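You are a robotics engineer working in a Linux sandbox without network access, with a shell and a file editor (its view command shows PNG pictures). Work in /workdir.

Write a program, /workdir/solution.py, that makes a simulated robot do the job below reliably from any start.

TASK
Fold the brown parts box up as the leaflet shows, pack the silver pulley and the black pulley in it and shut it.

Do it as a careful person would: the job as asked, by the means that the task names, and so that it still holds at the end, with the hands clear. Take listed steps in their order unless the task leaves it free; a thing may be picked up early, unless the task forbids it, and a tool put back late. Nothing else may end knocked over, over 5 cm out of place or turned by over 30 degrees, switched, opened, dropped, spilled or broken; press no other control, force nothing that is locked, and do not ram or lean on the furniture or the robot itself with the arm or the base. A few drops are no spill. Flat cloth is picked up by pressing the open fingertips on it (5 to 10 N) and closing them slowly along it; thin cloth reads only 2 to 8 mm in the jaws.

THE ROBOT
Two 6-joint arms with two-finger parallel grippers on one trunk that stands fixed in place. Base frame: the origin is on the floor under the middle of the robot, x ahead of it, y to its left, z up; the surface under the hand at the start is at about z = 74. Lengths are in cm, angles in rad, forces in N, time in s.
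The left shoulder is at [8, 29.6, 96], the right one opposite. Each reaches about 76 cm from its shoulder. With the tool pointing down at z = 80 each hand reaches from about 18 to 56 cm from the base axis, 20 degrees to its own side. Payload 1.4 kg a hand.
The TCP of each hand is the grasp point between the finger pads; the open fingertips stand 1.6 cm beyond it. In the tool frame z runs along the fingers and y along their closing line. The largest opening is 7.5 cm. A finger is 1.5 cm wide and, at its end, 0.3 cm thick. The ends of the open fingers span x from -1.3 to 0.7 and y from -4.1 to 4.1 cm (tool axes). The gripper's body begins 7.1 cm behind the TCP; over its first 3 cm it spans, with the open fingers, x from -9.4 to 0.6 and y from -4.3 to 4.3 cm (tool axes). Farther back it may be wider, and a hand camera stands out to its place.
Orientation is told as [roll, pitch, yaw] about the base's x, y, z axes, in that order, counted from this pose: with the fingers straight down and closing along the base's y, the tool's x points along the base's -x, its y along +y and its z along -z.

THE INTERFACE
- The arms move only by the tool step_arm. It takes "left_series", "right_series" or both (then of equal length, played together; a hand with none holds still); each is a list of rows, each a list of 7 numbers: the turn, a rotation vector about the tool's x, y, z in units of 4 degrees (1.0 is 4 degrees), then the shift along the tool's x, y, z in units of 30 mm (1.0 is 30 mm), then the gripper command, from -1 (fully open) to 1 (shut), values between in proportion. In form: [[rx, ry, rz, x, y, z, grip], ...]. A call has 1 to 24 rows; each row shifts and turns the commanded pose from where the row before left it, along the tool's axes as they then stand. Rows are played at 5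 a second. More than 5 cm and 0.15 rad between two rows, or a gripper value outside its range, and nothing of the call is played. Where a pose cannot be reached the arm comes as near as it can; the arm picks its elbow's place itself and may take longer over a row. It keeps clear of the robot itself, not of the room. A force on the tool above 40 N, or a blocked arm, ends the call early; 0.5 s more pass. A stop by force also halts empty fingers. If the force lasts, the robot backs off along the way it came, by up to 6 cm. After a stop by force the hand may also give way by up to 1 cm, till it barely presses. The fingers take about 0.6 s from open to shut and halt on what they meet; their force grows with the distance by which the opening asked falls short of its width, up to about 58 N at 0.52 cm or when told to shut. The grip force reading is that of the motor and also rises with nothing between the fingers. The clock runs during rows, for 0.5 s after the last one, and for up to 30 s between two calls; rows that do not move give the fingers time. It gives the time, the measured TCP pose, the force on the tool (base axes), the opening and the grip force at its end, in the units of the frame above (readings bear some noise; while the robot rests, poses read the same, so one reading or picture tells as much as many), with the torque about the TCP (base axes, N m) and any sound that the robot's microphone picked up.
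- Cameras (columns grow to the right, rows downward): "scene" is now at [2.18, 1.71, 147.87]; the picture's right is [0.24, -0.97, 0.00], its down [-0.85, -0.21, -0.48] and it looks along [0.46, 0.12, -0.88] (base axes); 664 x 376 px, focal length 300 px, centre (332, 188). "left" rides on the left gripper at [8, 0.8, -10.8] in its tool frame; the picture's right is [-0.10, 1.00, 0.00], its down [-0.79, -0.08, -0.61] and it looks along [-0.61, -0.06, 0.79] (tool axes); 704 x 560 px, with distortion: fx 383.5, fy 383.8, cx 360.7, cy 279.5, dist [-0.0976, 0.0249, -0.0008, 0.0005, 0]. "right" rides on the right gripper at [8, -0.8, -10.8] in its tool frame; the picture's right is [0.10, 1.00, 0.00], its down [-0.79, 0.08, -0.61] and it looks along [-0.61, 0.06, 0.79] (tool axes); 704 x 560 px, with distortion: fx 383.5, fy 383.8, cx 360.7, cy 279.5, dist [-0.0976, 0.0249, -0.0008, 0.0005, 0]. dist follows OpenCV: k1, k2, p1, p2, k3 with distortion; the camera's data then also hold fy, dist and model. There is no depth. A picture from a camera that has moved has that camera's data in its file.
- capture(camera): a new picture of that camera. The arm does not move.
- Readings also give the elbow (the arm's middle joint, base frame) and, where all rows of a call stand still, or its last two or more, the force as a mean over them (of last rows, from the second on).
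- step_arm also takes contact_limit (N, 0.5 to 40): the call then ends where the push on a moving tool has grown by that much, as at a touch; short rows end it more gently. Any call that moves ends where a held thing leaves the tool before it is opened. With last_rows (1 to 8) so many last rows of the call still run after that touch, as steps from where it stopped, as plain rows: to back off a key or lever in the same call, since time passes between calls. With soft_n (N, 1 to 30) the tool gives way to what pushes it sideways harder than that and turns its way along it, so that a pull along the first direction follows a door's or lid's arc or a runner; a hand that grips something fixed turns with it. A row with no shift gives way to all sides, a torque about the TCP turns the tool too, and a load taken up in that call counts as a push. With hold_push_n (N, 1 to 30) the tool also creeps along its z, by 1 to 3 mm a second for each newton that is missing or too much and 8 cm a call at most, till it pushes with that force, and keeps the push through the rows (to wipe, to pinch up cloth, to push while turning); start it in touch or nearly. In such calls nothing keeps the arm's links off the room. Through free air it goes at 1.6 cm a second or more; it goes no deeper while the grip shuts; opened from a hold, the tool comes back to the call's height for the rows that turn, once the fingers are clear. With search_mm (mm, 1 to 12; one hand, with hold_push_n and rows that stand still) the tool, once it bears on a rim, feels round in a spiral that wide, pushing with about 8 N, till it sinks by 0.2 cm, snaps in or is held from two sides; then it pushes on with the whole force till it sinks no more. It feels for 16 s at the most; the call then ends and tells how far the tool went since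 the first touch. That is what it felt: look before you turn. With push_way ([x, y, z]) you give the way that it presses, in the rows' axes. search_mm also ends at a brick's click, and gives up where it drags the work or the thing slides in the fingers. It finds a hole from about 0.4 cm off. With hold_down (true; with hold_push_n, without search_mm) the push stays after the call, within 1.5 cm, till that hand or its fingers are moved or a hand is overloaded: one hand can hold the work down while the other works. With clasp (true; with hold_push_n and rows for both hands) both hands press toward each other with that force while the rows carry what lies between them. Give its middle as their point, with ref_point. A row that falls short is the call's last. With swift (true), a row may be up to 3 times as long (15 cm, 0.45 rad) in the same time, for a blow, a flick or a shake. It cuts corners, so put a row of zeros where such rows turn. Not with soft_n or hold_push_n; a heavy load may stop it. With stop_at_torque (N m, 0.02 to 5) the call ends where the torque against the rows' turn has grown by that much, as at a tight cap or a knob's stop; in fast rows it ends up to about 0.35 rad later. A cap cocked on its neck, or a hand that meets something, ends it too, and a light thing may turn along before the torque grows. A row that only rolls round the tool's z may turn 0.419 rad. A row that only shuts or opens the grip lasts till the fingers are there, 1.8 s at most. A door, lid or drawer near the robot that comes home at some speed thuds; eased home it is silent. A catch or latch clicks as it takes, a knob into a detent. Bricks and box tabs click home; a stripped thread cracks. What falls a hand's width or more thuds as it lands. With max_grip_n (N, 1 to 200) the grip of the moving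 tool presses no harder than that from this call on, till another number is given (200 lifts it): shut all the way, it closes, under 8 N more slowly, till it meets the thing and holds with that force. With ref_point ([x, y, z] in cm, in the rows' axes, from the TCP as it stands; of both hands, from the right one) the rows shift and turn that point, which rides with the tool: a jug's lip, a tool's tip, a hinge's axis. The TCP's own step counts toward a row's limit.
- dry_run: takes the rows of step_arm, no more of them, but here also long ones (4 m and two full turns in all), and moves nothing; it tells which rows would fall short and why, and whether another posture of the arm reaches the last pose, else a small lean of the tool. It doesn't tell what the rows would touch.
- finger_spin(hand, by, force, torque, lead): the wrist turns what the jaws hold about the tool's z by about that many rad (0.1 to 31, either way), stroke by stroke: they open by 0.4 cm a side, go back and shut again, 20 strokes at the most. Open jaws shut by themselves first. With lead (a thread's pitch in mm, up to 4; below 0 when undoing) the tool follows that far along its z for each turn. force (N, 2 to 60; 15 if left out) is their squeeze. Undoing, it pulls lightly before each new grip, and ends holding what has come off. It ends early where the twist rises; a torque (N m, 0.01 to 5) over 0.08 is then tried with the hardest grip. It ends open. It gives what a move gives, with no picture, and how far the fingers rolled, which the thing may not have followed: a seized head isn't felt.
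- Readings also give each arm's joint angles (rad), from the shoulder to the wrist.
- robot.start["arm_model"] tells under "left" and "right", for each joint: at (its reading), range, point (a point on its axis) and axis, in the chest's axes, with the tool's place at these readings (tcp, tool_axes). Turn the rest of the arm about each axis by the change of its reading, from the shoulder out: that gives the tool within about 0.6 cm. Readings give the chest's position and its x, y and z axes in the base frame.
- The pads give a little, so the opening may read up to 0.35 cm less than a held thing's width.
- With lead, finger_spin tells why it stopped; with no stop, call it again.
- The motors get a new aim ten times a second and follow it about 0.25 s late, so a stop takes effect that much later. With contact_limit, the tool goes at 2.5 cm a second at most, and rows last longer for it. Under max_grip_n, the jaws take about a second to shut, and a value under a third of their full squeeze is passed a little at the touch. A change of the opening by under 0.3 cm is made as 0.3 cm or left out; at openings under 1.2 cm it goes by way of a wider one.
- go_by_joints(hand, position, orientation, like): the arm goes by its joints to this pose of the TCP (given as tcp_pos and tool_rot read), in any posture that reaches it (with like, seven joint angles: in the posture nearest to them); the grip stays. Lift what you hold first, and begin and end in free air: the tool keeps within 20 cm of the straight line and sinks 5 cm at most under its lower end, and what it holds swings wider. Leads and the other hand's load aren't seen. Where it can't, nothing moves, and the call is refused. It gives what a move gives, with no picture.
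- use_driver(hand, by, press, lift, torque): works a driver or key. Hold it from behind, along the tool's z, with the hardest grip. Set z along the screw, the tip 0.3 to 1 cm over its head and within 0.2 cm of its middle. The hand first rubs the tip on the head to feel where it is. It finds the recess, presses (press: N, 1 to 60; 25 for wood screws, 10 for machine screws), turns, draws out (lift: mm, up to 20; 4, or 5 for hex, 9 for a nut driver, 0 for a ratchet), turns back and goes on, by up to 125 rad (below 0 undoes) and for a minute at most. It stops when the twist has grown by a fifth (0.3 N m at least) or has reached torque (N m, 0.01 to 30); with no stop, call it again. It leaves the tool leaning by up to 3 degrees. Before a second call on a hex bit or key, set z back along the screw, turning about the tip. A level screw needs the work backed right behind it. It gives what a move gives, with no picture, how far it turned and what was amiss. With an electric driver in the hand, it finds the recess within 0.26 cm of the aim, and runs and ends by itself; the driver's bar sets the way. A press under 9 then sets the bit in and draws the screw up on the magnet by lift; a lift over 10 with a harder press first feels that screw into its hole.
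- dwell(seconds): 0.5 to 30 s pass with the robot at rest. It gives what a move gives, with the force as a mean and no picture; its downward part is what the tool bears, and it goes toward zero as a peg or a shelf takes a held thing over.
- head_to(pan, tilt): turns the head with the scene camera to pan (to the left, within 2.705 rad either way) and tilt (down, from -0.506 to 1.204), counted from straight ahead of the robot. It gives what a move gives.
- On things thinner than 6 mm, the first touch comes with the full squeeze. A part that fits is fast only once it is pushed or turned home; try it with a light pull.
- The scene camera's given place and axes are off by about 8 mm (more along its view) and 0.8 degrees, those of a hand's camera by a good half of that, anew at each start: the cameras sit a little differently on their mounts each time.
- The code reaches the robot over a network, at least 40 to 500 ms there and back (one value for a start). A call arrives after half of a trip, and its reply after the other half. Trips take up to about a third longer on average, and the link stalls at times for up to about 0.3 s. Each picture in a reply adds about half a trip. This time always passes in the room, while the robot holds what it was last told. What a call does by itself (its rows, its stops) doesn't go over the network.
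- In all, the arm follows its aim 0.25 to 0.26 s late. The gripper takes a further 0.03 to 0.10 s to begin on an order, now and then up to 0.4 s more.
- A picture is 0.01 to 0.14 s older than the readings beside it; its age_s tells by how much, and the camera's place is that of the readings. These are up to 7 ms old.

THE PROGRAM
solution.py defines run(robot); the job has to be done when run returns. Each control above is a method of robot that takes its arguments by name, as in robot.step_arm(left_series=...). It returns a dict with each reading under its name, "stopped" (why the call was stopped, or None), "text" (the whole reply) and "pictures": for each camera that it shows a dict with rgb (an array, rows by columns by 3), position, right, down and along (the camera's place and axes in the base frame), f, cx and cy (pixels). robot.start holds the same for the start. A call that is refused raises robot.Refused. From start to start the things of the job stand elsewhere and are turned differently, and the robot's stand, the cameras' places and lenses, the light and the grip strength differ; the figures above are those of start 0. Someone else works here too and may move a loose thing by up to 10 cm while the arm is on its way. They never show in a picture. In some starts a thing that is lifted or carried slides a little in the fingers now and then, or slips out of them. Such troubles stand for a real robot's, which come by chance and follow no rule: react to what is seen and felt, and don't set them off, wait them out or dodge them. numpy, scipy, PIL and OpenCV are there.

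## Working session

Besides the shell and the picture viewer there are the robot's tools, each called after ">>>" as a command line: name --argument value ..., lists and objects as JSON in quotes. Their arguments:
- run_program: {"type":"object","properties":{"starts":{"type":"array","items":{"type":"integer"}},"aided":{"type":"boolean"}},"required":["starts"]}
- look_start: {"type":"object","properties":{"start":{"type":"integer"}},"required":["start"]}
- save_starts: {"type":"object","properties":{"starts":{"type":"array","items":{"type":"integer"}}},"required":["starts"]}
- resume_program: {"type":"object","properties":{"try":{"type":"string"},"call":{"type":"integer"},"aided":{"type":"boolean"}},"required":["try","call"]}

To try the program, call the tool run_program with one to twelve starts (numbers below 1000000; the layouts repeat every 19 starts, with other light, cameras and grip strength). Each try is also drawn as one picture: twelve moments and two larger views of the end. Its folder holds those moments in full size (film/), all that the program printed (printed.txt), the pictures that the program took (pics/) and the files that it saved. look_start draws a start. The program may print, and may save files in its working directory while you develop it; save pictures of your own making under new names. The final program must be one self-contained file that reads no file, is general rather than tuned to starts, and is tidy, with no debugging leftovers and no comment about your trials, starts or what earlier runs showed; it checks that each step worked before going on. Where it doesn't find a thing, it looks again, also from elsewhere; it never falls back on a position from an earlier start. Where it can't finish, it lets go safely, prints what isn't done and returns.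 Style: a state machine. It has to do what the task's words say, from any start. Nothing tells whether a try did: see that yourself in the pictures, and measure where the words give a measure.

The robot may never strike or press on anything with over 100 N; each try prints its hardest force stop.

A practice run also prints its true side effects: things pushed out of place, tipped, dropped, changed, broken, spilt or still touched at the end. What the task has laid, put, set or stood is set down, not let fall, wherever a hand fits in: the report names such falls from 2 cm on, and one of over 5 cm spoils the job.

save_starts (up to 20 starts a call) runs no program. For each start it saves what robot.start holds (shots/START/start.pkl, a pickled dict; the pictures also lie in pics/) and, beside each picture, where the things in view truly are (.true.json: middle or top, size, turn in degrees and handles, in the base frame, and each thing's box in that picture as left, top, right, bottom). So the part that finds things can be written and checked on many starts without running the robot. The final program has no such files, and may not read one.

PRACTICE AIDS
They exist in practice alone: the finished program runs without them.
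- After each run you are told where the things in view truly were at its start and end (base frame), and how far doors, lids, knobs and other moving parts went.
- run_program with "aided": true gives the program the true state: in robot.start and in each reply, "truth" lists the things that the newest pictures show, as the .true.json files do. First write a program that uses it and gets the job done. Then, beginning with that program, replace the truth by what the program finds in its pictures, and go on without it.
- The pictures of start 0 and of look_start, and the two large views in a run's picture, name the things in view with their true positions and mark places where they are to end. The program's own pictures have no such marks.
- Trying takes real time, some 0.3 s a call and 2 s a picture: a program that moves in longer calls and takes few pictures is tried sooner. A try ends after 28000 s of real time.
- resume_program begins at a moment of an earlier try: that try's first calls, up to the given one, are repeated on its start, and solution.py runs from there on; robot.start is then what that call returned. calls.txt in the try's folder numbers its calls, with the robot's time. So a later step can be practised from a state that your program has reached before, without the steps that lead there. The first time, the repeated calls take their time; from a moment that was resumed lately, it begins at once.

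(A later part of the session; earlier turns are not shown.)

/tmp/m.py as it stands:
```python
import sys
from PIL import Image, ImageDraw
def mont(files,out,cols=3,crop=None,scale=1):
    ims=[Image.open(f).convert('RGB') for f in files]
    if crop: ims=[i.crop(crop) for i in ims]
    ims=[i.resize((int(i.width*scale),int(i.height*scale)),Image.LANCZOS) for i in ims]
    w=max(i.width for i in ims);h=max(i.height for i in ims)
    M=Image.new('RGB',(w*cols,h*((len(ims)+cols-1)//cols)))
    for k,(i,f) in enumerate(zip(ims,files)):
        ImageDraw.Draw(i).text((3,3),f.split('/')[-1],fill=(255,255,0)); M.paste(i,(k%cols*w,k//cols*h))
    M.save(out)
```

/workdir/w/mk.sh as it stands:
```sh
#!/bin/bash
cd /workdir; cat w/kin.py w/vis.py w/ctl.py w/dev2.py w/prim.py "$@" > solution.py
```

View /tmp/o.png

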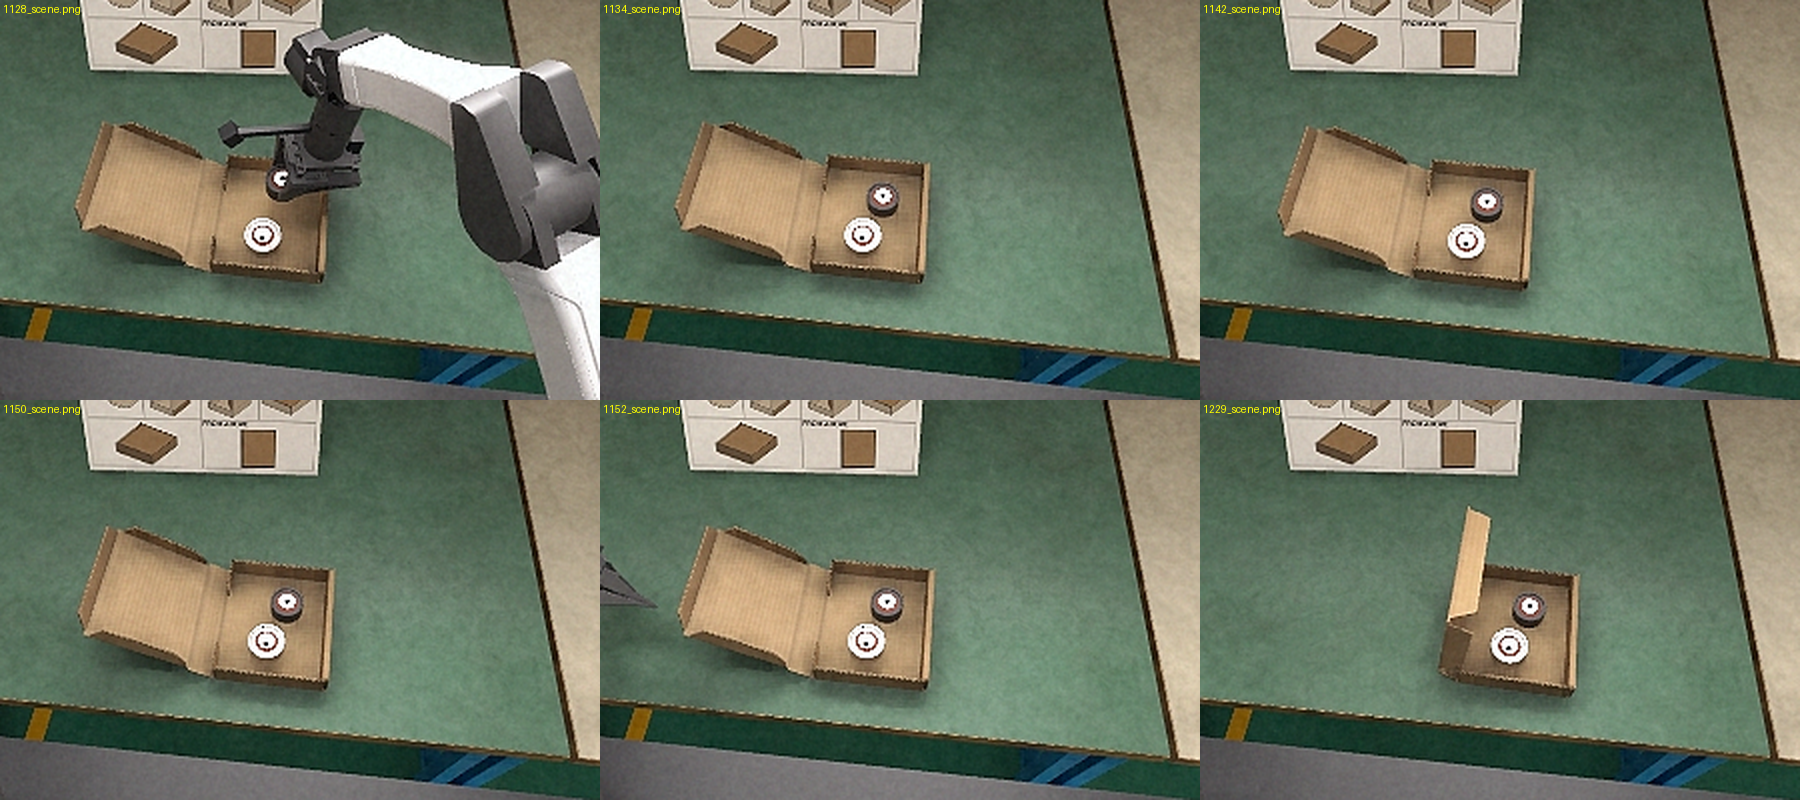

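```bash
cd /workdir && nproc; ls runs/209_start47; grep -n "shut the lid" runs/209_start47/log.txt runs/209_start37/log.txt runs/208_*/log.txt | head; for r in 209_start47 209_start37; do echo == $r; awk '/> shut the lid/{f=1} f' runs/$r/log.txt | cut -c1-230 | head -34; done
```

```text
2
calls.txt
film
film.png
log.txt
pics
printed.txt
sense_028.pkl
sense_049.pkl
sense_099.pkl
sense_1002.pkl
sense_1004.pkl
sense_1019.pkl
sense_1027.pkl
sense_1063.pkl
sense_112.pkl
sense_133.pkl
sense_156.pkl
sense_159.pkl
sense_178.pkl
sense_181.pkl
sense_185.pkl
sense_203.pkl
sense_206.pkl
sense_217.pkl
sense_221.pkl
sense_231.pkl
sense_234.pkl
sense_247.pkl
sense_250.pkl
sense_263.pkl
sense_279.pkl
sense_282.pkl
sense_309.pkl
sense_312.pkl
sense_321.pkl
sense_324.pkl
sense_335.pkl
sense_338.pkl
sense_351.pkl
sense_354.pkl
sense_366.pkl
sense_373.pkl
sense_389.pkl
sense_396.pkl
sense_416.pkl
sense_433.pkl
sense_448.pkl
sense_454.pkl
sense_470.pkl
sense_487.pkl
sense_495.pkl
sense_502.pkl
sense_522.pkl
sense_532.pkl
sense_535.pkl
sense_561.pkl
sense_564.pkl
sense_575.pkl
sense_578.pkl
sense_590.pkl
sense_593.pkl
sense_604.pkl
sense_607.pkl
sense_617.pkl
sense_620.pkl
sense_629.pkl
sense_632.pkl
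sense_645.pkl
sense_648.pkl
sense_671.pkl
sense_674.pkl
sense_683.pkl
sense_689.pkl
sense_714.pkl
sense_718.pkl
sense_742.pkl
sense_745.pkl
sense_756.pkl
sense_765.pkl
sense_768.pkl
sense_794.pkl
sense_797.pkl
sense_808.pkl
sense_811.pkl
sense_824.pkl
sense_827.pkl
sense_840.pkl
sense_844.pkl
sense_871.pkl
sense_874.pkl
sense_885.pkl
sense_888.pkl
sense_901.pkl
sense_904.pkl
sense_917.pkl
sense_920.pkl
sense_933.pkl
sense_942.pkl
sense_950.pkl
sense_956.pkl
sense_970.pkl
sense_972.pkl
sense_987.pkl
sense_994.pkl
solution.py
states2.pkl
runs/209_start47/log.txt:406:MARK 1025 > shut the lid t=2679 LBE=86 WT=83 IW=96 BW=31 LW=96 RW=97 FL=55 B(38.1,1.4,74.1,-2.0,0)
runs/209_start37/log.txt:496:MARK 1196 > shut the lid t=3283 LFE=90 LBE=86 WT=83 BW=22 LID=11 LW=92 RW=98 FL=52 B(41.5,2.0,74.1,4.0,0)
runs/208_start23/log.txt:265:MARK 1017 > shut the lid t=2817 WT=81 IW=98 BW=30 LW=94 RW=95 FL=61 B(39.5,1.3,74.1,-1.0,0)
== 209_start47
MARK 1025 > shut the lid t=2679 LBE=86 WT=83 IW=96 BW=31 LW=96 RW=97 FL=55 B(38.1,1.4,74.1,-2.0,0)
1025 worth the lid -0.02 
1025 close Pusher(hand='left', yaw=0, slant=55, x=6, crease=np.float64(0.3835326688415144)) Guide(hand='right', yaw=0, pitch=-20, x=-3) 
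   LAG 1026 left 0.046 [-7. -3.  1.] [0. 0. 0.]
1029 held LS=89 RS=92 RFE=90 LBE=86 RBE=89 WT=83 BW=42 LID=2 LW=96 RW=97 FL=55 B(38.1,1.4,74.1,-2.0,0)
1030 held LS=89 RS=92 RFE=90 LBE=86 RBE=89 WT=83 BW=57 LID=5 LW=96 RW=97 FL=55 B(38.1,1.4,74.1,-2.0,0)
1031 held LS=89 RS=92 RFE=90 LBE=88 RBE=89 WT=83 IW=96 BW=73 LID=8 LW=96 RW=97 FL=55 B(38.1,1.4,74.1,-2.0,0)
1032 held LS=89 RS=92 RFE=90 LBE=90 RBE=90 WT=83 IW=96 BW=90 LID=8 LW=96 RW=97 FL=55 B(38.1,1.4,74.1,-2.0,0)
1033 held LS=89 RS=92 RFE=90 LBE=90 RBE=90 WT=83 IW=96 BW=91 LID=23 LW=96 RW=97 FL=55 B(38.1,1.4,74.1,-2.0,0)
1034 held LS=89 RS=92 RFE=90 LBE=90 RBE=90 WT=83 IW=96 BW=91 LID=39 LW=96 RW=97 FL=55 B(38.1,1.4,74.1,-2.0,0)
1035 held LS=89 RS=92 RFE=90 LBE=90 RBE=90 WT=83 IW=96 BW=91 LID=56 LW=96 RW=97 FL=55 B(38.1,1.4,74.1,-2.0,0)
MARK 1036 hover t=2702 LS=89 RS=92 RFE=90 LBE=90 RBE=90 WT=83 IW=96 BW=91 LID=56 LW=96 RW=97 FL=55 B(38.1,1.4,74.1,-2.0,0)
MARK 1040 backed t=2708 LS=89 RS=92 RFE=90 LBE=90 RBE=90 WT=83 IW=96 BW=91 LID=63 LW=96 RW=97 FL=55 B(38.1,1.4,74.1,-2.0,0)
1045 held LS=89 RS=92 RFE=90 LBE=89 RBE=89 WT=83 IW=96 BW=84 LID=75 LW=96 RW=97 FL=93 B(38.1,1.4,74.1,-2.0,0)
MARK 1051 tucked t=2721 LS=89 RS=92 RFE=90 LBE=89 RBE=89 WT=83 IW=96 BW=86 LID=87 LW=95 RW=96 FL=102 B(38.1,1.4,74.1,-2.0,0)
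1052 held LS=89 RS=92 RFE=90 LBE=89 RBE=89 WT=83 IW=96 BW=86 LID=87 LW=95 RW=96 FL=89 B(38.1,1.4,74.1,-2.0,0)
MARK 1059 pressed t=2748 LS=90 RS=92 RFE=90 LBE=89 RBE=89 WT=83 IW=96 BW=87 LID=96 LW=95 RW=96 FL=84 B(38.1,1.4,74.1,-2.0,0)
  see 1063 None [0.08 0.81 0.  ] 379/0.87 BW=89 LID=92
MARK 1063 > None t=2759 LBE=89 WT=83 IW=96 BW=87 B(38.1,1.4,74.1,-2.0,0)
the pulleys are packed and the box is shut
== 209_start37
MARK 1196 > shut the lid t=3283 LFE=90 LBE=86 WT=83 BW=22 LID=11 LW=92 RW=98 FL=52 B(41.5,2.0,74.1,4.0,0)
1196 worth the lid 0.1 
1196 close Pusher(hand='left', yaw=0, slant=55, x=6, crease=np.float64(6.982069440102627)) Guide(hand='right', yaw=0, pitch=-20, x=-3) 
1200 held LS=88 RS=88 LBE=86 RBE=86 FW=89 WT=83 IW=96 BW=33 LID=14 LW=92 RW=98 FL=52 B(41.5,2.0,74.1,4.0,0)
1201 held LS=88 RS=88 LBE=86 RBE=86 FW=89 WT=83 IW=96 BW=46 LID=19 LW=92 RW=98 FL=52 B(41.5,2.0,74.1,4.0,0)
1202 held LS=88 RS=88 LBE=86 RBE=86 FW=89 WT=83 IW=96 BW=59 LID=25 LW=92 RW=98 FL=52 B(41.5,2.0,74.1,4.0,0)
1203 held LS=88 RS=88 LBE=88 RBE=88 FW=89 WT=83 IW=96 BW=75 LID=27 LW=92 RW=98 FL=52 B(41.5,2.0,74.1,4.0,0)
1204 held LS=88 RS=88 LBE=89 RBE=89 FW=89 WT=83 IW=96 BW=88 LID=27 LW=92 RW=98 FL=52 B(41.5,2.0,74.1,4.0,0)
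1205 held LS=88 RS=88 LBE=90 RBE=90 FW=89 WT=83 IW=96 BW=91 LID=39 LW=92 RW=98 FL=52 B(41.5,2.0,74.1,4.0,0)
1206 held LS=88 RS=88 LBE=90 RBE=90 FW=89 WT=83 IW=96 BW=91 LID=56 LW=92 RW=98 FL=52 B(41.5,2.0,74.1,4.0,0)
MARK 1207 hover t=3308 RS=88 LFE=90 LBE=90 RBE=90 FW=89 WT=83 IW=96 BW=91 LID=56 LW=92 RW=98 FL=52 B(41.5,2.0,74.1,4.0,0)
MARK 1211 backed t=3315 LS=88 LFE=90 LBE=90 RBE=90 FW=89 WT=83 IW=96 BW=91 LID=63 LW=92 RW=98 FL=52 B(41.5,2.0,74.1,4.0,0)
1216 held LS=88 LFE=90 LBE=89 RBE=89 FW=89 WT=83 IW=96 BW=84 LID=76 LW=92 RW=98 FL=82 B(41.5,2.0,74.1,4.0,0)
MARK 1222 tucked t=3330 LS=88 LFE=90 LBE=89 RBE=89 FW=90 WT=85 IW=94 BW=86 LID=83 LW=91 RW=96 FL=87 B(41.5,2.0,74.1,4.0,0)
1223 held LS=89 LFE=90 LBE=89 RBE=89 FW=89 WT=87 IW=92 BW=86 LID=83 LW=91 RW=96 FL=87 B(41.5,2.0,74.1,4.0,0)
MARK 1230 pressed t=3358 LS=89 RS=89 LFE=90 LBE=89 FW=89 WT=87 IW=92 BW=86 LID=83 LW=91 RW=96 FL=85 B(41.6,1.9,74.1,4.0,0)
   LAG 1232 left 0.050 [-1. -1. -2.] [0. 0. 0.]
  see 1234 None [-0.51  0.47  0.  ] 388/0.79 BW=84 LID=87
MARK 1234 > None t=3370 LFE=90 LBE=89 WT=87 BW=86 FL=85 B(41.6,1.2,74.1,7.0,0)
the pulleys are packed and the box is shut
```

```bash
cd /workdir && python3 -c "
import sys; sys.path.insert(0,'/tmp')
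from m import *
mont(['runs/210_start52/pics/%d_scene.png'%k for k in (1229,1308,1347,1387,1426,1467)],'/tmp/o.png',3,(300,130,520,300),2.7)"; cat s/x_dev.py | head -80; cat s/mk.sh
```

```text
import pickle, glob, copy
np.set_printoptions(precision=2,suppress=True,linewidth=200)
SHORT={'left side':'LS','right side':'RS','left front ear':'LFE','right front ear':'RFE','left back ear':'LBE','right back ear':'RBE','front wall':'FW','wall top':'WT','inner wall':'IW','back wall':'BW','lid':'LID','left wing':'LW','right wing':'RW','flap':'FL'}
QUIET=[]
_print=print
def print(*a,**k):
    if OFFLINE: _print(*a,**k)
    else:
        with open('log.txt','a') as f: _print(*a,file=f,**k)
OFFLINE='OFFLINE' in globals()
STD=('clock','left_','right_','chest','head pan','left joints','right joints','stops so far')
def notes(r): return ' | '.join(l for l in r['text'].split('\n') if not l.startswith(STD))
def true_state(r):
    A={}; box=None; P={}
    for t in r.get('truth') or []:
        n=t['name']; m=n[16:].replace('lid ','') if n[16:]!='lid' else 'lid'
        if n=='brown parts box': box=(*t['centre'],t['yaw'],t['tilt'])
        elif m in SHORT: A[m]=t['now']
        elif 'pulley' in n: P[n.split()[0]]=t['centre']
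    return box,A,P
def true_frame(r):
    T={t['name']:t for t in r['truth']}; a=[];b=[]
    for n,k,v in (('','centre',(0,0)),(' left side','pivot',(-9.15,0)),(' right side','pivot',(9.15,0)),(' front wall','pivot',(0,-8.16)),(' back wall','pivot',(0,8.16))):
        n='brown parts box'+n
        if n in T: a.append(complex(*v)); b.append(complex(*T[n][k][:2]))
    if len(a)<2: return None
    a=np.array(a);b=np.array(b); z=np.sum((b-b.mean())*np.conj(a-a.mean())); z/=abs(z); c=b.mean()-z*a.mean()
    return Frame.on_table(c.real,c.imag,math.degrees(np.angle(z)))
def true_text(r):
    box,A,P=true_state(r)
    return ' '.join(f'{SHORT[k]}={A[k]:.0f}' for k in SHORT if k in A and abs(A[k])>1.5 and SHORT[k] not in QUIET)+' B'+str(box).replace(' ','')
class DevJob(Job):
    verbose=False; snap=False; limit=1900
    def __init__(s,robot,run=None,k=0):
        super().__init__(robot); s.k=k; s.r=robot.start; s.states={}; call=s.rig.call
        def logged(name,**kw):
            try: r=call(name,**kw)
            finally: s.k+=1
            s.r={**s.r,**r}
            if name!='capture' and notes(r) and name!='go_by_joints': print('   NOTE',s.k,notes(r)[:250],*[(a.q,inverse(h,*a.aim)[0],a.push) for h,a in s.arms.items() if h+'_series' in kw and ('reach' in r['text'] or 'blocked' in r['text'])])
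            if name=='step_arm':
                for h in SIGN:
                    F=np.array(r[h+'_ft_force'])
                    if s.arms[h].lag()>0.045: print('   LAG',s.k,h,'%.3f'%s.arms[h].lag(),F.round(0),s.arms[h].push.round(0))
                    if np.linalg.norm(F)>34: print('   force',s.k,h,F.round(0),s.arms[h].push.round(0))
            if s.k>s.limit: raise SystemExit('too many calls')
            if s.verbose and name=="step_arm": s.show(*[h for h in SIGN if h+"_series" in kw and s.box.into(s.arms[h].goal[0])[2]<5.9 and not (h=='left' and s.verbose==2)])
            if s.snap and name=="step_arm":
                for h in SIGN:
                    if h+"_series" in kw and s.box.into(s.arms[h].goal[0])[2]<2.5:
                        k=s.k; cv2.imwrite(f'snap_{k:04d}.png',logged('capture',camera=h)['pictures'][h]['rgb'][...,::-1])
            return r
        s.rig.call=logged
        if run: s.restore(run,k)
    def show(s,*hands):
        for h in hands:
            a=s.arms[h]; tip,R=a.actual()
            print(' ',s.k,h[0],'to',s.box.into(a.goal[0]),'err',(tip-a.goal[0])@s.box.R,(np.degrees(rotvec(R@a.goal[1].T))@s.box.R).round(1),'w%.1f/%.1f g%.1f'%(a.opening,a.width,a.squeeze),'F',(np.array(s.r[h+'_ft_force'])@s.box.R).round(0),true_text(s.r).replace(',74.2','').replace(',74.1',''))
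    def mark(s,label=''):
        if hasattr(s,'stop') and s.stop in label: s.limit=s.k
        s.states[s.k]=copy.deepcopy(plain(({h:dict(a.__dict__) for h,a in s.arms.items()},{k:v for k,v in s.__dict__.items() if k not in('rig','arms','r','states','k','verbose','raw','tA','tB')},s.rig.bench)))
        pickle.dump(s.states,open('states2.pkl','wb')); print('MARK',s.k,label,'t=%.0f'%s.r['clock'],true_text(s.r))
    def restore(s,run,k):
        A,D,s.rig.bench=unplain(pickle.load(open(glob.glob(f'/workdir/runs/{run}*/states2.pkl')[0],'rb')))[k]; s.__dict__.update(D)
        if s.home is not None and not isinstance(s.home,Frame): s.home=Frame.on_table(*s.home)
        for h in A: s.arms[h].__dict__.update({'trim':NONE,**A[h]})
    def note(s,*a): print(s.k,*[round(float(v),2) if isinstance(v,float) else v for v in a],true_text(s.r) if a[0]=='held' else '')
    trust=False
    def view(s,camera):
        v=super().view(camera); s.raw.append(dict(cam=camera,pic=dict(s.r['pictures'][camera]),eye=v.camera)); s.tA.update(true_state(s.r)[1]); s.tB=true_frame(s.r) or s.tB
        return v
    raw=[]; tA={}; tB=None
    def sense(s,hand=None,changed=()):
        s.raw=[]; s.tA={}; before=(s.box,dict(s.angles))
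        try: views=super().sense(hand,changed)
        finally: pickle.dump(plain(dict(raw=s.raw,before=before,changed=changed,box=s.tB,angles=s.tA)),open(f'sense_{s.k:03d}.pkl','wb'))
        bad={k:(s.angles[k],v) for k,v in s.tA.items() if abs(s.angles[k]-v)>3.5}
        if 'wall top' in s.tA and 'inner wall' in s.tA and abs(s.hem()-s.tA['wall top']-s.tA['inner wall'])>4: bad.update({k:(s.angles[k],s.tA[k]) for k in('wall top','inner wall')})
        sh=Shape(s.angles); ag=[v.agreement(sh)[0] for v in views]
        bad={k:v for k,v in bad.items() if abs(v[0]-v[1])>(5 if k in [c[0] for c in changed] else 12)}
#!/bin/bash
cd /workdir; cat s/[a-w]_*.py s/x_dev.py s/t.py > solution.py; python3 -c "import ast;ast.parse(open('solution.py').read())"
```

View /tmp/o.png

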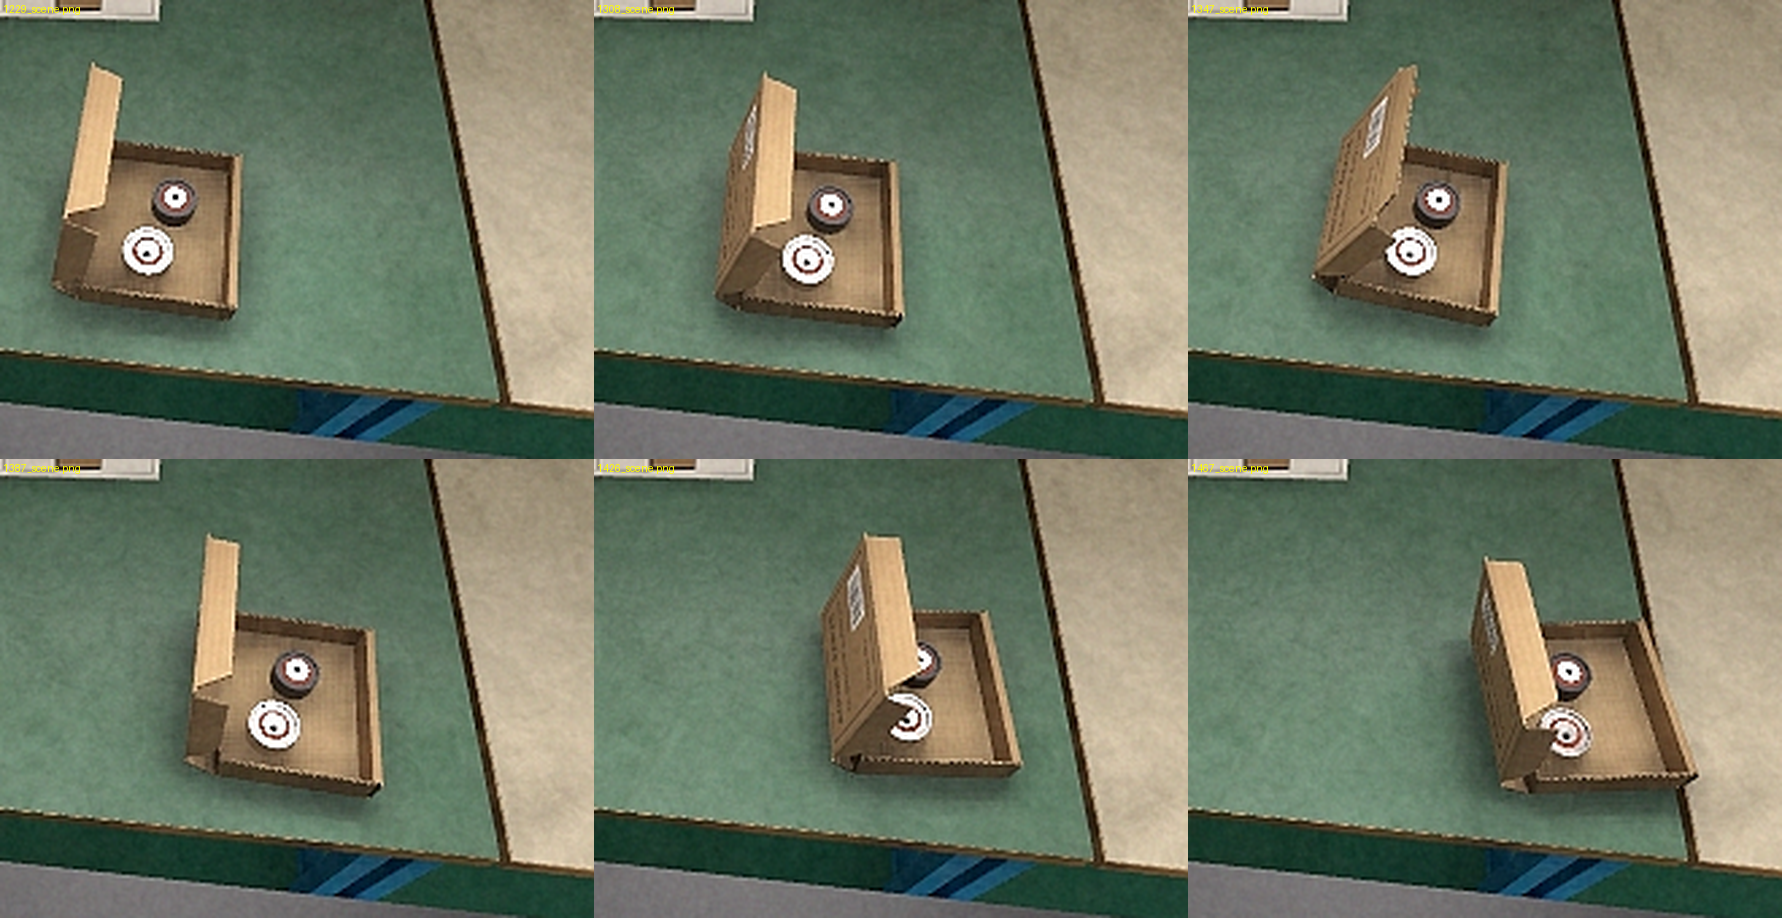

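```bash
cd /workdir && ls runs/210_start52/pics | grep png | sort -n | sed -n '/^9[0-9][0-9]_/p;/^10[0-7][0-9]_/p' | tr '\n' ' '; cat s/d_eye.py | sed -n '/^class View/,/^def search_box/p' | head -170
```

```text
911_left.png 912_scene.png 914_left.png 915_scene.png 924_left.png 925_scene.png 927_left.png 928_scene.png 939_left.png 940_scene.png 942_left.png 943_scene.png 955_left.png 956_scene.png 958_left.png 959_scene.png 970_left.png 971_scene.png 974_left.png 975_scene.png 1001_left.png 1002_scene.png 1004_left.png 1005_scene.png 1014_left.png 1015_scene.png 1017_left.png 1018_scene.png 1030_left.png 1031_scene.png 1033_left.png 1034_scene.png 1045_left.png 1046_scene.png 1055_scene.png 1061_left.png 1062_scene.png 1078_scene.png 1079_scene.png class View:
    """A picture with the place of its camera, and the box as that camera has it."""

    def __init__(self, picture, camera, box=None):
        self.camera, self.box, self.rgb = camera, box, picture['rgb']
        self.focal, self.centre = vec(picture['f'], picture.get('fy', picture['f'])), vec(picture['cx'], picture['cy'])
        self.lens, self.close = vec(*picture.get('dist', np.zeros(5))), 'dist' in picture
        self.play = vec(0.012, 0.012, 0.06, 1.5, 1.5, 0.5) if self.close else vec(0.002, 0.002, 0.06, 1.5, 1.5, 0.05)
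        self.size = vec(*self.rgb.shape[1::-1])
        soft = cv2.GaussianBlur(self.rgb.astype('f4'), (0, 0), 1.0 if self.close else 0.6) + 2
        self.red, self.warm = np.log(soft[..., 0] / soft[..., 1]), np.log(soft[..., 1] / soft[..., 2])
        brown = (self.red > 0.06) & (self.red + self.warm > 0.3)
        self.level = float(np.percentile(soft[..., 0][brown], 75)) if brown.sum() > 50 else 180.0
        self.card, self.mat = brown & (soft[..., 0] > 0.2 * self.level), (self.red < -0.04) & (self.warm > 0.08)
        foreign = cv2.morphologyEx((~self.card & ~self.mat).astype('u1'), cv2.MORPH_OPEN, disc(9 if self.close else 5))
        shade = cv2.GaussianBlur(self.rgb.astype('f4'), (0, 0), 0.7) @ np.array([1, -0.4, -0.2], 'f4') / self.level
        self.evidence = np.where(self.card, 1, np.where(self.mat, -1, -0.5 * self.close))[::3 if self.close else 1, ::3 if self.close else 1]
        self.layers = np.dstack([shade, self.card, self.mat, cv2.dilate(foreign, disc(9 if self.close else 3))]).astype('f4')

    def camera_for(self, box):
        """Where the camera has to be if that is the true place of the box."""
        return Frame(box.R @ self.box.R.T @ self.camera.R, box.out(self.box.into(self.camera.p)))

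    def project(self, points):
        seen = self.camera.into(points)
        u, v = np.moveaxis(np.clip(seen[..., :2] / np.maximum(seen[..., 2:], 1e-3), -1.6, 1.6), -1, 0)
        (k1, k2, p1, p2, _), r2 = self.lens, u * u + v * v
        k = 1 + k1 * r2 + k2 * r2 * r2
        return np.stack([u * k + 2 * p1 * u * v + p2 * (r2 + 2 * u * u), v * k + p1 * (r2 + 2 * v * v) + 2 * p2 * u * v], -1) * self.focal + self.centre

    def rays(self, pixels):
        flat = cv2.undistortPoints(((np.reshape(pixels, (-1, 1, 2)) - self.centre) / self.focal), np.eye(3), self.lens)[:, 0]
        return np.c_[flat, np.ones(len(flat))] @ self.camera.R.T

    def on_level(self, pixels, z):
        rays = self.rays(pixels)
        return self.camera.p + rays * (z - self.camera.p[2]) / np.minimum(rays[:, 2:], -1e-3)

    def shows(self, pixels, margin=6): return ((pixels > margin) & (pixels < self.size - margin)).all(-1)

    @staticmethod
    def sample(image, pixels):
        pixels = pixels.astype('f4')
        return cv2.remap(image, pixels[..., 0], pixels[..., 1], cv2.INTER_LINEAR, borderMode=cv2.BORDER_REPLICATE)

    def edges(self, shape):
        """The edges of the box that this camera should see, and what each should look like."""
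        eye, R = self.box.into(self.camera.p), shape.R[RIM_PANEL]
        side = np.sign(np.einsum('ij,ij->i', eye - shape.p, shape.R[:, :, 2]))[RIM_PANEL]
        bend = np.where(RIM_CREASE > 0, shape.angles[RIM_CREASE], 0)
        back = CARD / 2 * np.tan(np.radians(np.clip(bend * side, 0, 120)) / 2)
        out, up = np.einsum('nij,nj->ni', R, RIM_OUT), R[:, :, 2] * side[:, None]
        near = np.einsum('nij,nj->ni', R, RIM) + shape.p[RIM_PANEL] - out * back[:, None] + up * CARD / 2
        sight = (eye - near) / np.linalg.norm(eye - near, axis=1, keepdims=True)
        facing, cut = np.sum(sight * up, 1), (RIM_CREASE == 0) & (np.sum(sight * out, 1) > 0.15)
        shaded = (side < 0) & (up[:, 2] < 0.5)
        keep = ((RIM_CREASE <= 0) | ((np.abs(bend) > 25) & (facing > 0.15))) & (cut | ~shaded | (facing > (0.2 if self.close else 0.5)))
        far = keep & cut & self.close & ~shaded & (np.sum(sight * out, 1) > 0.5)
        index = np.r_[np.nonzero(keep)[0], np.nonzero(far)[0]]
        points, beyond = np.r_[near[keep], (near - up * CARD)[far]], np.r_[(near - up * CARD * cut[:, None])[keep], (near - up * CARD)[far]]
        out, up, is_far = out[index], up[index], np.arange(len(index)) >= keep.sum()
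        fluted = (cut & (np.abs(RIM_OUT[:, 0]) > 0.7))[index] & ~is_far
        pixels = self.project(self.box.out(points))
        along = self.project(self.box.out(points + 0.05 * np.cross(out, up))) - pixels
        across = along[:, ::-1] * [1, -1] / (np.linalg.norm(along, axis=1, keepdims=True) + 1e-9)
        across *= np.sign(np.sum(across * (self.project(self.box.out(points + 0.05 * (out - up * cut[index, None]))) - pixels), 1))[:, None]
        hits = shape.hits(eye, points - eye)
        hits[RIM_PANEL[index], np.arange(len(index))] = np.inf
        seen = self.shows(pixels) & (hits.min(0) > 1 - 0.1 / np.linalg.norm(points - eye, axis=1)) & (np.linalg.norm(along, axis=1) > 0.05)
        behind = self.rays(self.project(self.box.out(beyond)) + across * (4 if self.close else 1.5)) @ self.box.R
        bare, slot = np.isinf(shape.hits(eye, behind).min(0)), RIM_CREASE[index] < 0
        sign = np.where(is_far, -1, np.where(bare | slot | (cut & ~shaded)[index], 1, 0))
        seen &= ~(is_far & bare) & (self.close | ~slot)
        points = points - up * CARD / 2 * (fluted & bare)[:, None]
        pixels = self.project(self.box.out(points))
        return Edges(*(a[seen] for a in (points, pixels, across, np.maximum(RIM_PANEL, RIM_CREASE)[index], sign, bare, ~slot)))

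    def answers(self, edges, reach):
        """Offsets across each edge in pixels, how well the picture shows it at each, and whether it is in the clear."""
        look = 24 if self.close else 8
        steps = np.arange(-2 * reach - look, 2 * reach + look + 1) / 2
        shade, card, mat, hidden = np.moveaxis(self.sample(self.layers, edges.pixels[:, None] + edges.across[:, None] * steps[:, None]), -1, 0)

        def at(layer, shift): return layer[:, look + shift:len(steps) - look + shift]
        def ahead(layer): return np.max([at(layer, shift) for shift in range(4, look + 1, 4)], 0)
        drop, sign = at(shade, -2) - at(shade, 2), edges.sign[:, None]
        fitting = np.where(sign > 0, at(card, -5) * np.where(edges.bare[:, None], ahead(mat), ahead(card)), np.maximum(at(card, 5), at(card, 9 if self.close else 5)))
        clear = at(hidden, 0) < 0.5
        strength = np.where(sign == 0, 0.8 * np.abs(drop), sign * drop) * np.where(edges.gated[:, None], fitting, 1) * clear
        return steps[look:-look], strength, clear[:, 2 * reach]

    def agreement(self, shape):
        """How well the picture bears out the edges of this shape: for each, from below 0 up to 1, and its panel."""
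        edges = self.edges(shape)
        if not len(edges.panel):
            return np.zeros(0), edges.panel
        _, strength, clear = self.answers(edges, 2 if self.close else 1)
        return (np.minimum(strength.max(1) / 0.1, 1.35) - 0.35)[clear], edges.panel[clear]

    def cover(self, shape):
        """How much card, less how much else, the picture shows within the outline of this shape, in square cm."""
        points, step = self.box.out(shape.points()), 3 if self.close else 1
        corners, inside = np.round(self.project(points) * 8 / step).astype('i4'), np.zeros(self.evidence.shape, 'u1')
        for i in range(len(NAMES)):
            cv2.fillPoly(inside, [corners[(RIM_PANEL == i) & (RIM_CREASE >= 0)]], 1, shift=3)
        return self.evidence[inside > 0].sum() * (step * (self.camera.p[2] - TABLE) / self.focal[0]) ** 2

    def fit(self, angles, ignored=()):
        """How well the picture bears out the box as a whole."""
        agreement, panels = self.agreement(Shape(angles))
        agreement = agreement[~CARRIES[[NAMES.index(name) for name in ignored]].any(0)[panels]]
        return agreement.sum() / max(len(agreement), 60)

    def matches(self, shape, reach, ignored):
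        """The edges of the shape, each with the pixel where the picture shows it, and a weight."""
        edges = self.edges(shape)
        edges = Edges(*(a[~ignored[edges.panel] & (edges.bare | (reach <= 6))] for a in edges))
        if not len(edges.panel):
            return edges, np.zeros(0), np.zeros(0)
        steps, strength, _ = self.answers(edges, reach)
        best = np.argmax((strength * np.exp(-0.5 * (steps / reach) ** 2))[:, 1:-1], 1) + 1
        a, b, c = (strength[np.arange(len(best)), best + d] for d in (-1, 0, 1))
        offset = steps[best] + 0.25 * np.clip((a - c) / np.minimum(a - 2 * b + c, -1e-6), -2, 2)
        weight = np.clip((b - 0.025) / 0.1, 0, 1) * np.where(edges.bare, 1, 0.5)
        return edges, np.sum(edges.across * edges.pixels, 1) + offset, weight


def fit_box(views, angles, doubt, reaches, ignored=()):
    """Move the box in each view, and bend its creases, till its edges lie on those in the pictures."""
    n, first = 6 * len(views), vec(0, *(angles[name] for name in NAMES[1:]))
    left_out = CARRIES[[NAMES.index(name) for name in ignored]].any(0)
    firmness = 1 / np.r_[np.ravel([view.play for view in views]), 1, [doubt[name] for name in NAMES[1:]]] ** 2
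    state, starts = np.zeros(n + len(NAMES)), [view.box for view in views]
    shape = Shape(angles)
    for reach in reaches:
        found = [view.matches(shape, reach if view.close else math.ceil(reach / 3), left_out) for view in views]
        flat = [np.einsum('nji,nj->ni', shape.R[edges.panel], edges.points - shape.p[edges.panel]) for edges, _, _ in found]
        for _ in range(3):
            normal, slope = np.diag(firmness), firmness * state
            axes, hinges = np.einsum('ijk,ik->ij', shape.R, AXIS), np.einsum('ijk,ik->ij', shape.R, HINGE) + shape.p
            for v, (view, (edges, target, weight)) in enumerate(zip(views, found)):
                points = np.einsum('nij,nj->ni', shape.R[edges.panel], flat[v]) + shape.p[edges.panel]
                where = [np.sum(edges.across * view.project(view.box.out(points + d)), 1) for d in (NONE, *0.01 * np.eye(3))]
                miss, lean = where[0] - target, (np.array(where[1:]) - where[0]).T / 0.01
                J = np.zeros((len(miss), len(state)))
                J[:, 6 * v:6 * v + 6] = np.c_[np.cross(points, lean), lean]
                J[:, n:] = np.einsum('ni,nji->nj', lean, np.cross(axes, points[:, None] - hinges)) * CARRIES[:, edges.panel].T * math.pi / 180
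                scale = max(0.6, (reach if view.close else reach / 3) / 5)
                weight = weight / (1 + (miss / scale) ** 2) / (2 * scale) ** 2
                normal, slope = normal + J.T @ (J * weight[:, None]), slope + J.T @ (weight * miss)
            state = state - np.linalg.solve(normal, slope)
            for view, start, change in zip(views, starts, state[:n].reshape(-1, 6)):
                view.box = Frame(start.R @ turn(change[:3]), start.out(change[3:]))
            angles = dict(zip(NAMES[1:], (first + state[n:])[1:]))
            shape = Shape(angles)
    return angles


def support(views, angles):
    """How well some pictures bear out the box with its creases at these angles."""
    shape = Shape(angles)
    return sum((view.agreement(shape)[0].sum() + 1.5 * view.cover(shape)) * (1 if view.close else 0.6) for view in views)


def scan_angle(views, angles, name, low, high):
    """The angle of one crease that the pictures bear out best."""
    i = NAMES.index(name)
    lever = np.abs(np.cross(RIM[CARRIES[i][RIM_PANEL]] - HINGE[i], AXIS[i])).max()
    return max(({**angles, name: angle} for angle in np.arange(low, high, 9 / lever)), key=lambda trial: support(views, trial))
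```

```bash
cd /workdir && python3 -c "
import sys; sys.path.insert(0,'/tmp')
from m import *
mont(['runs/210_start52/pics/%s.png'%k for k in ('958_left','970_left','1033_left','1045_left')],'/tmp/o.png',2,None,1)"; grep -n "capture" runs/210_start52/calls.txt | sed -n '196,216p' | tr '\n' ';'
```

```text
1002:1002 2754.2 s capture;1003:1003 2754.8 s capture;1012:1012 2782.1 s capture;1018:1018 2800.2 s capture;1019:1019 2800.9 s capture;1035:1035 2853.9 s capture;1036:1036 2857.8 s capture;1037:1037 2858.8 s capture;1039:1039 2864.4 s capture;1042:1042 2868.3 s capture;1053:1053 2887.2 s capture;1059:1059 2903.0 s capture;1060:1060 2903.9 s capture;1062:1062 2909.7 s capture;1065:1065 2913.6 s capture;1068:1068 2921.9 s capture;1069:1069 2923.1 s capture;1070:1070 2924.0 s capture;1072:1072 2930.4 s capture;1075:1075 2934.3 s capture;1085:1085 2951.8 s capture;
```

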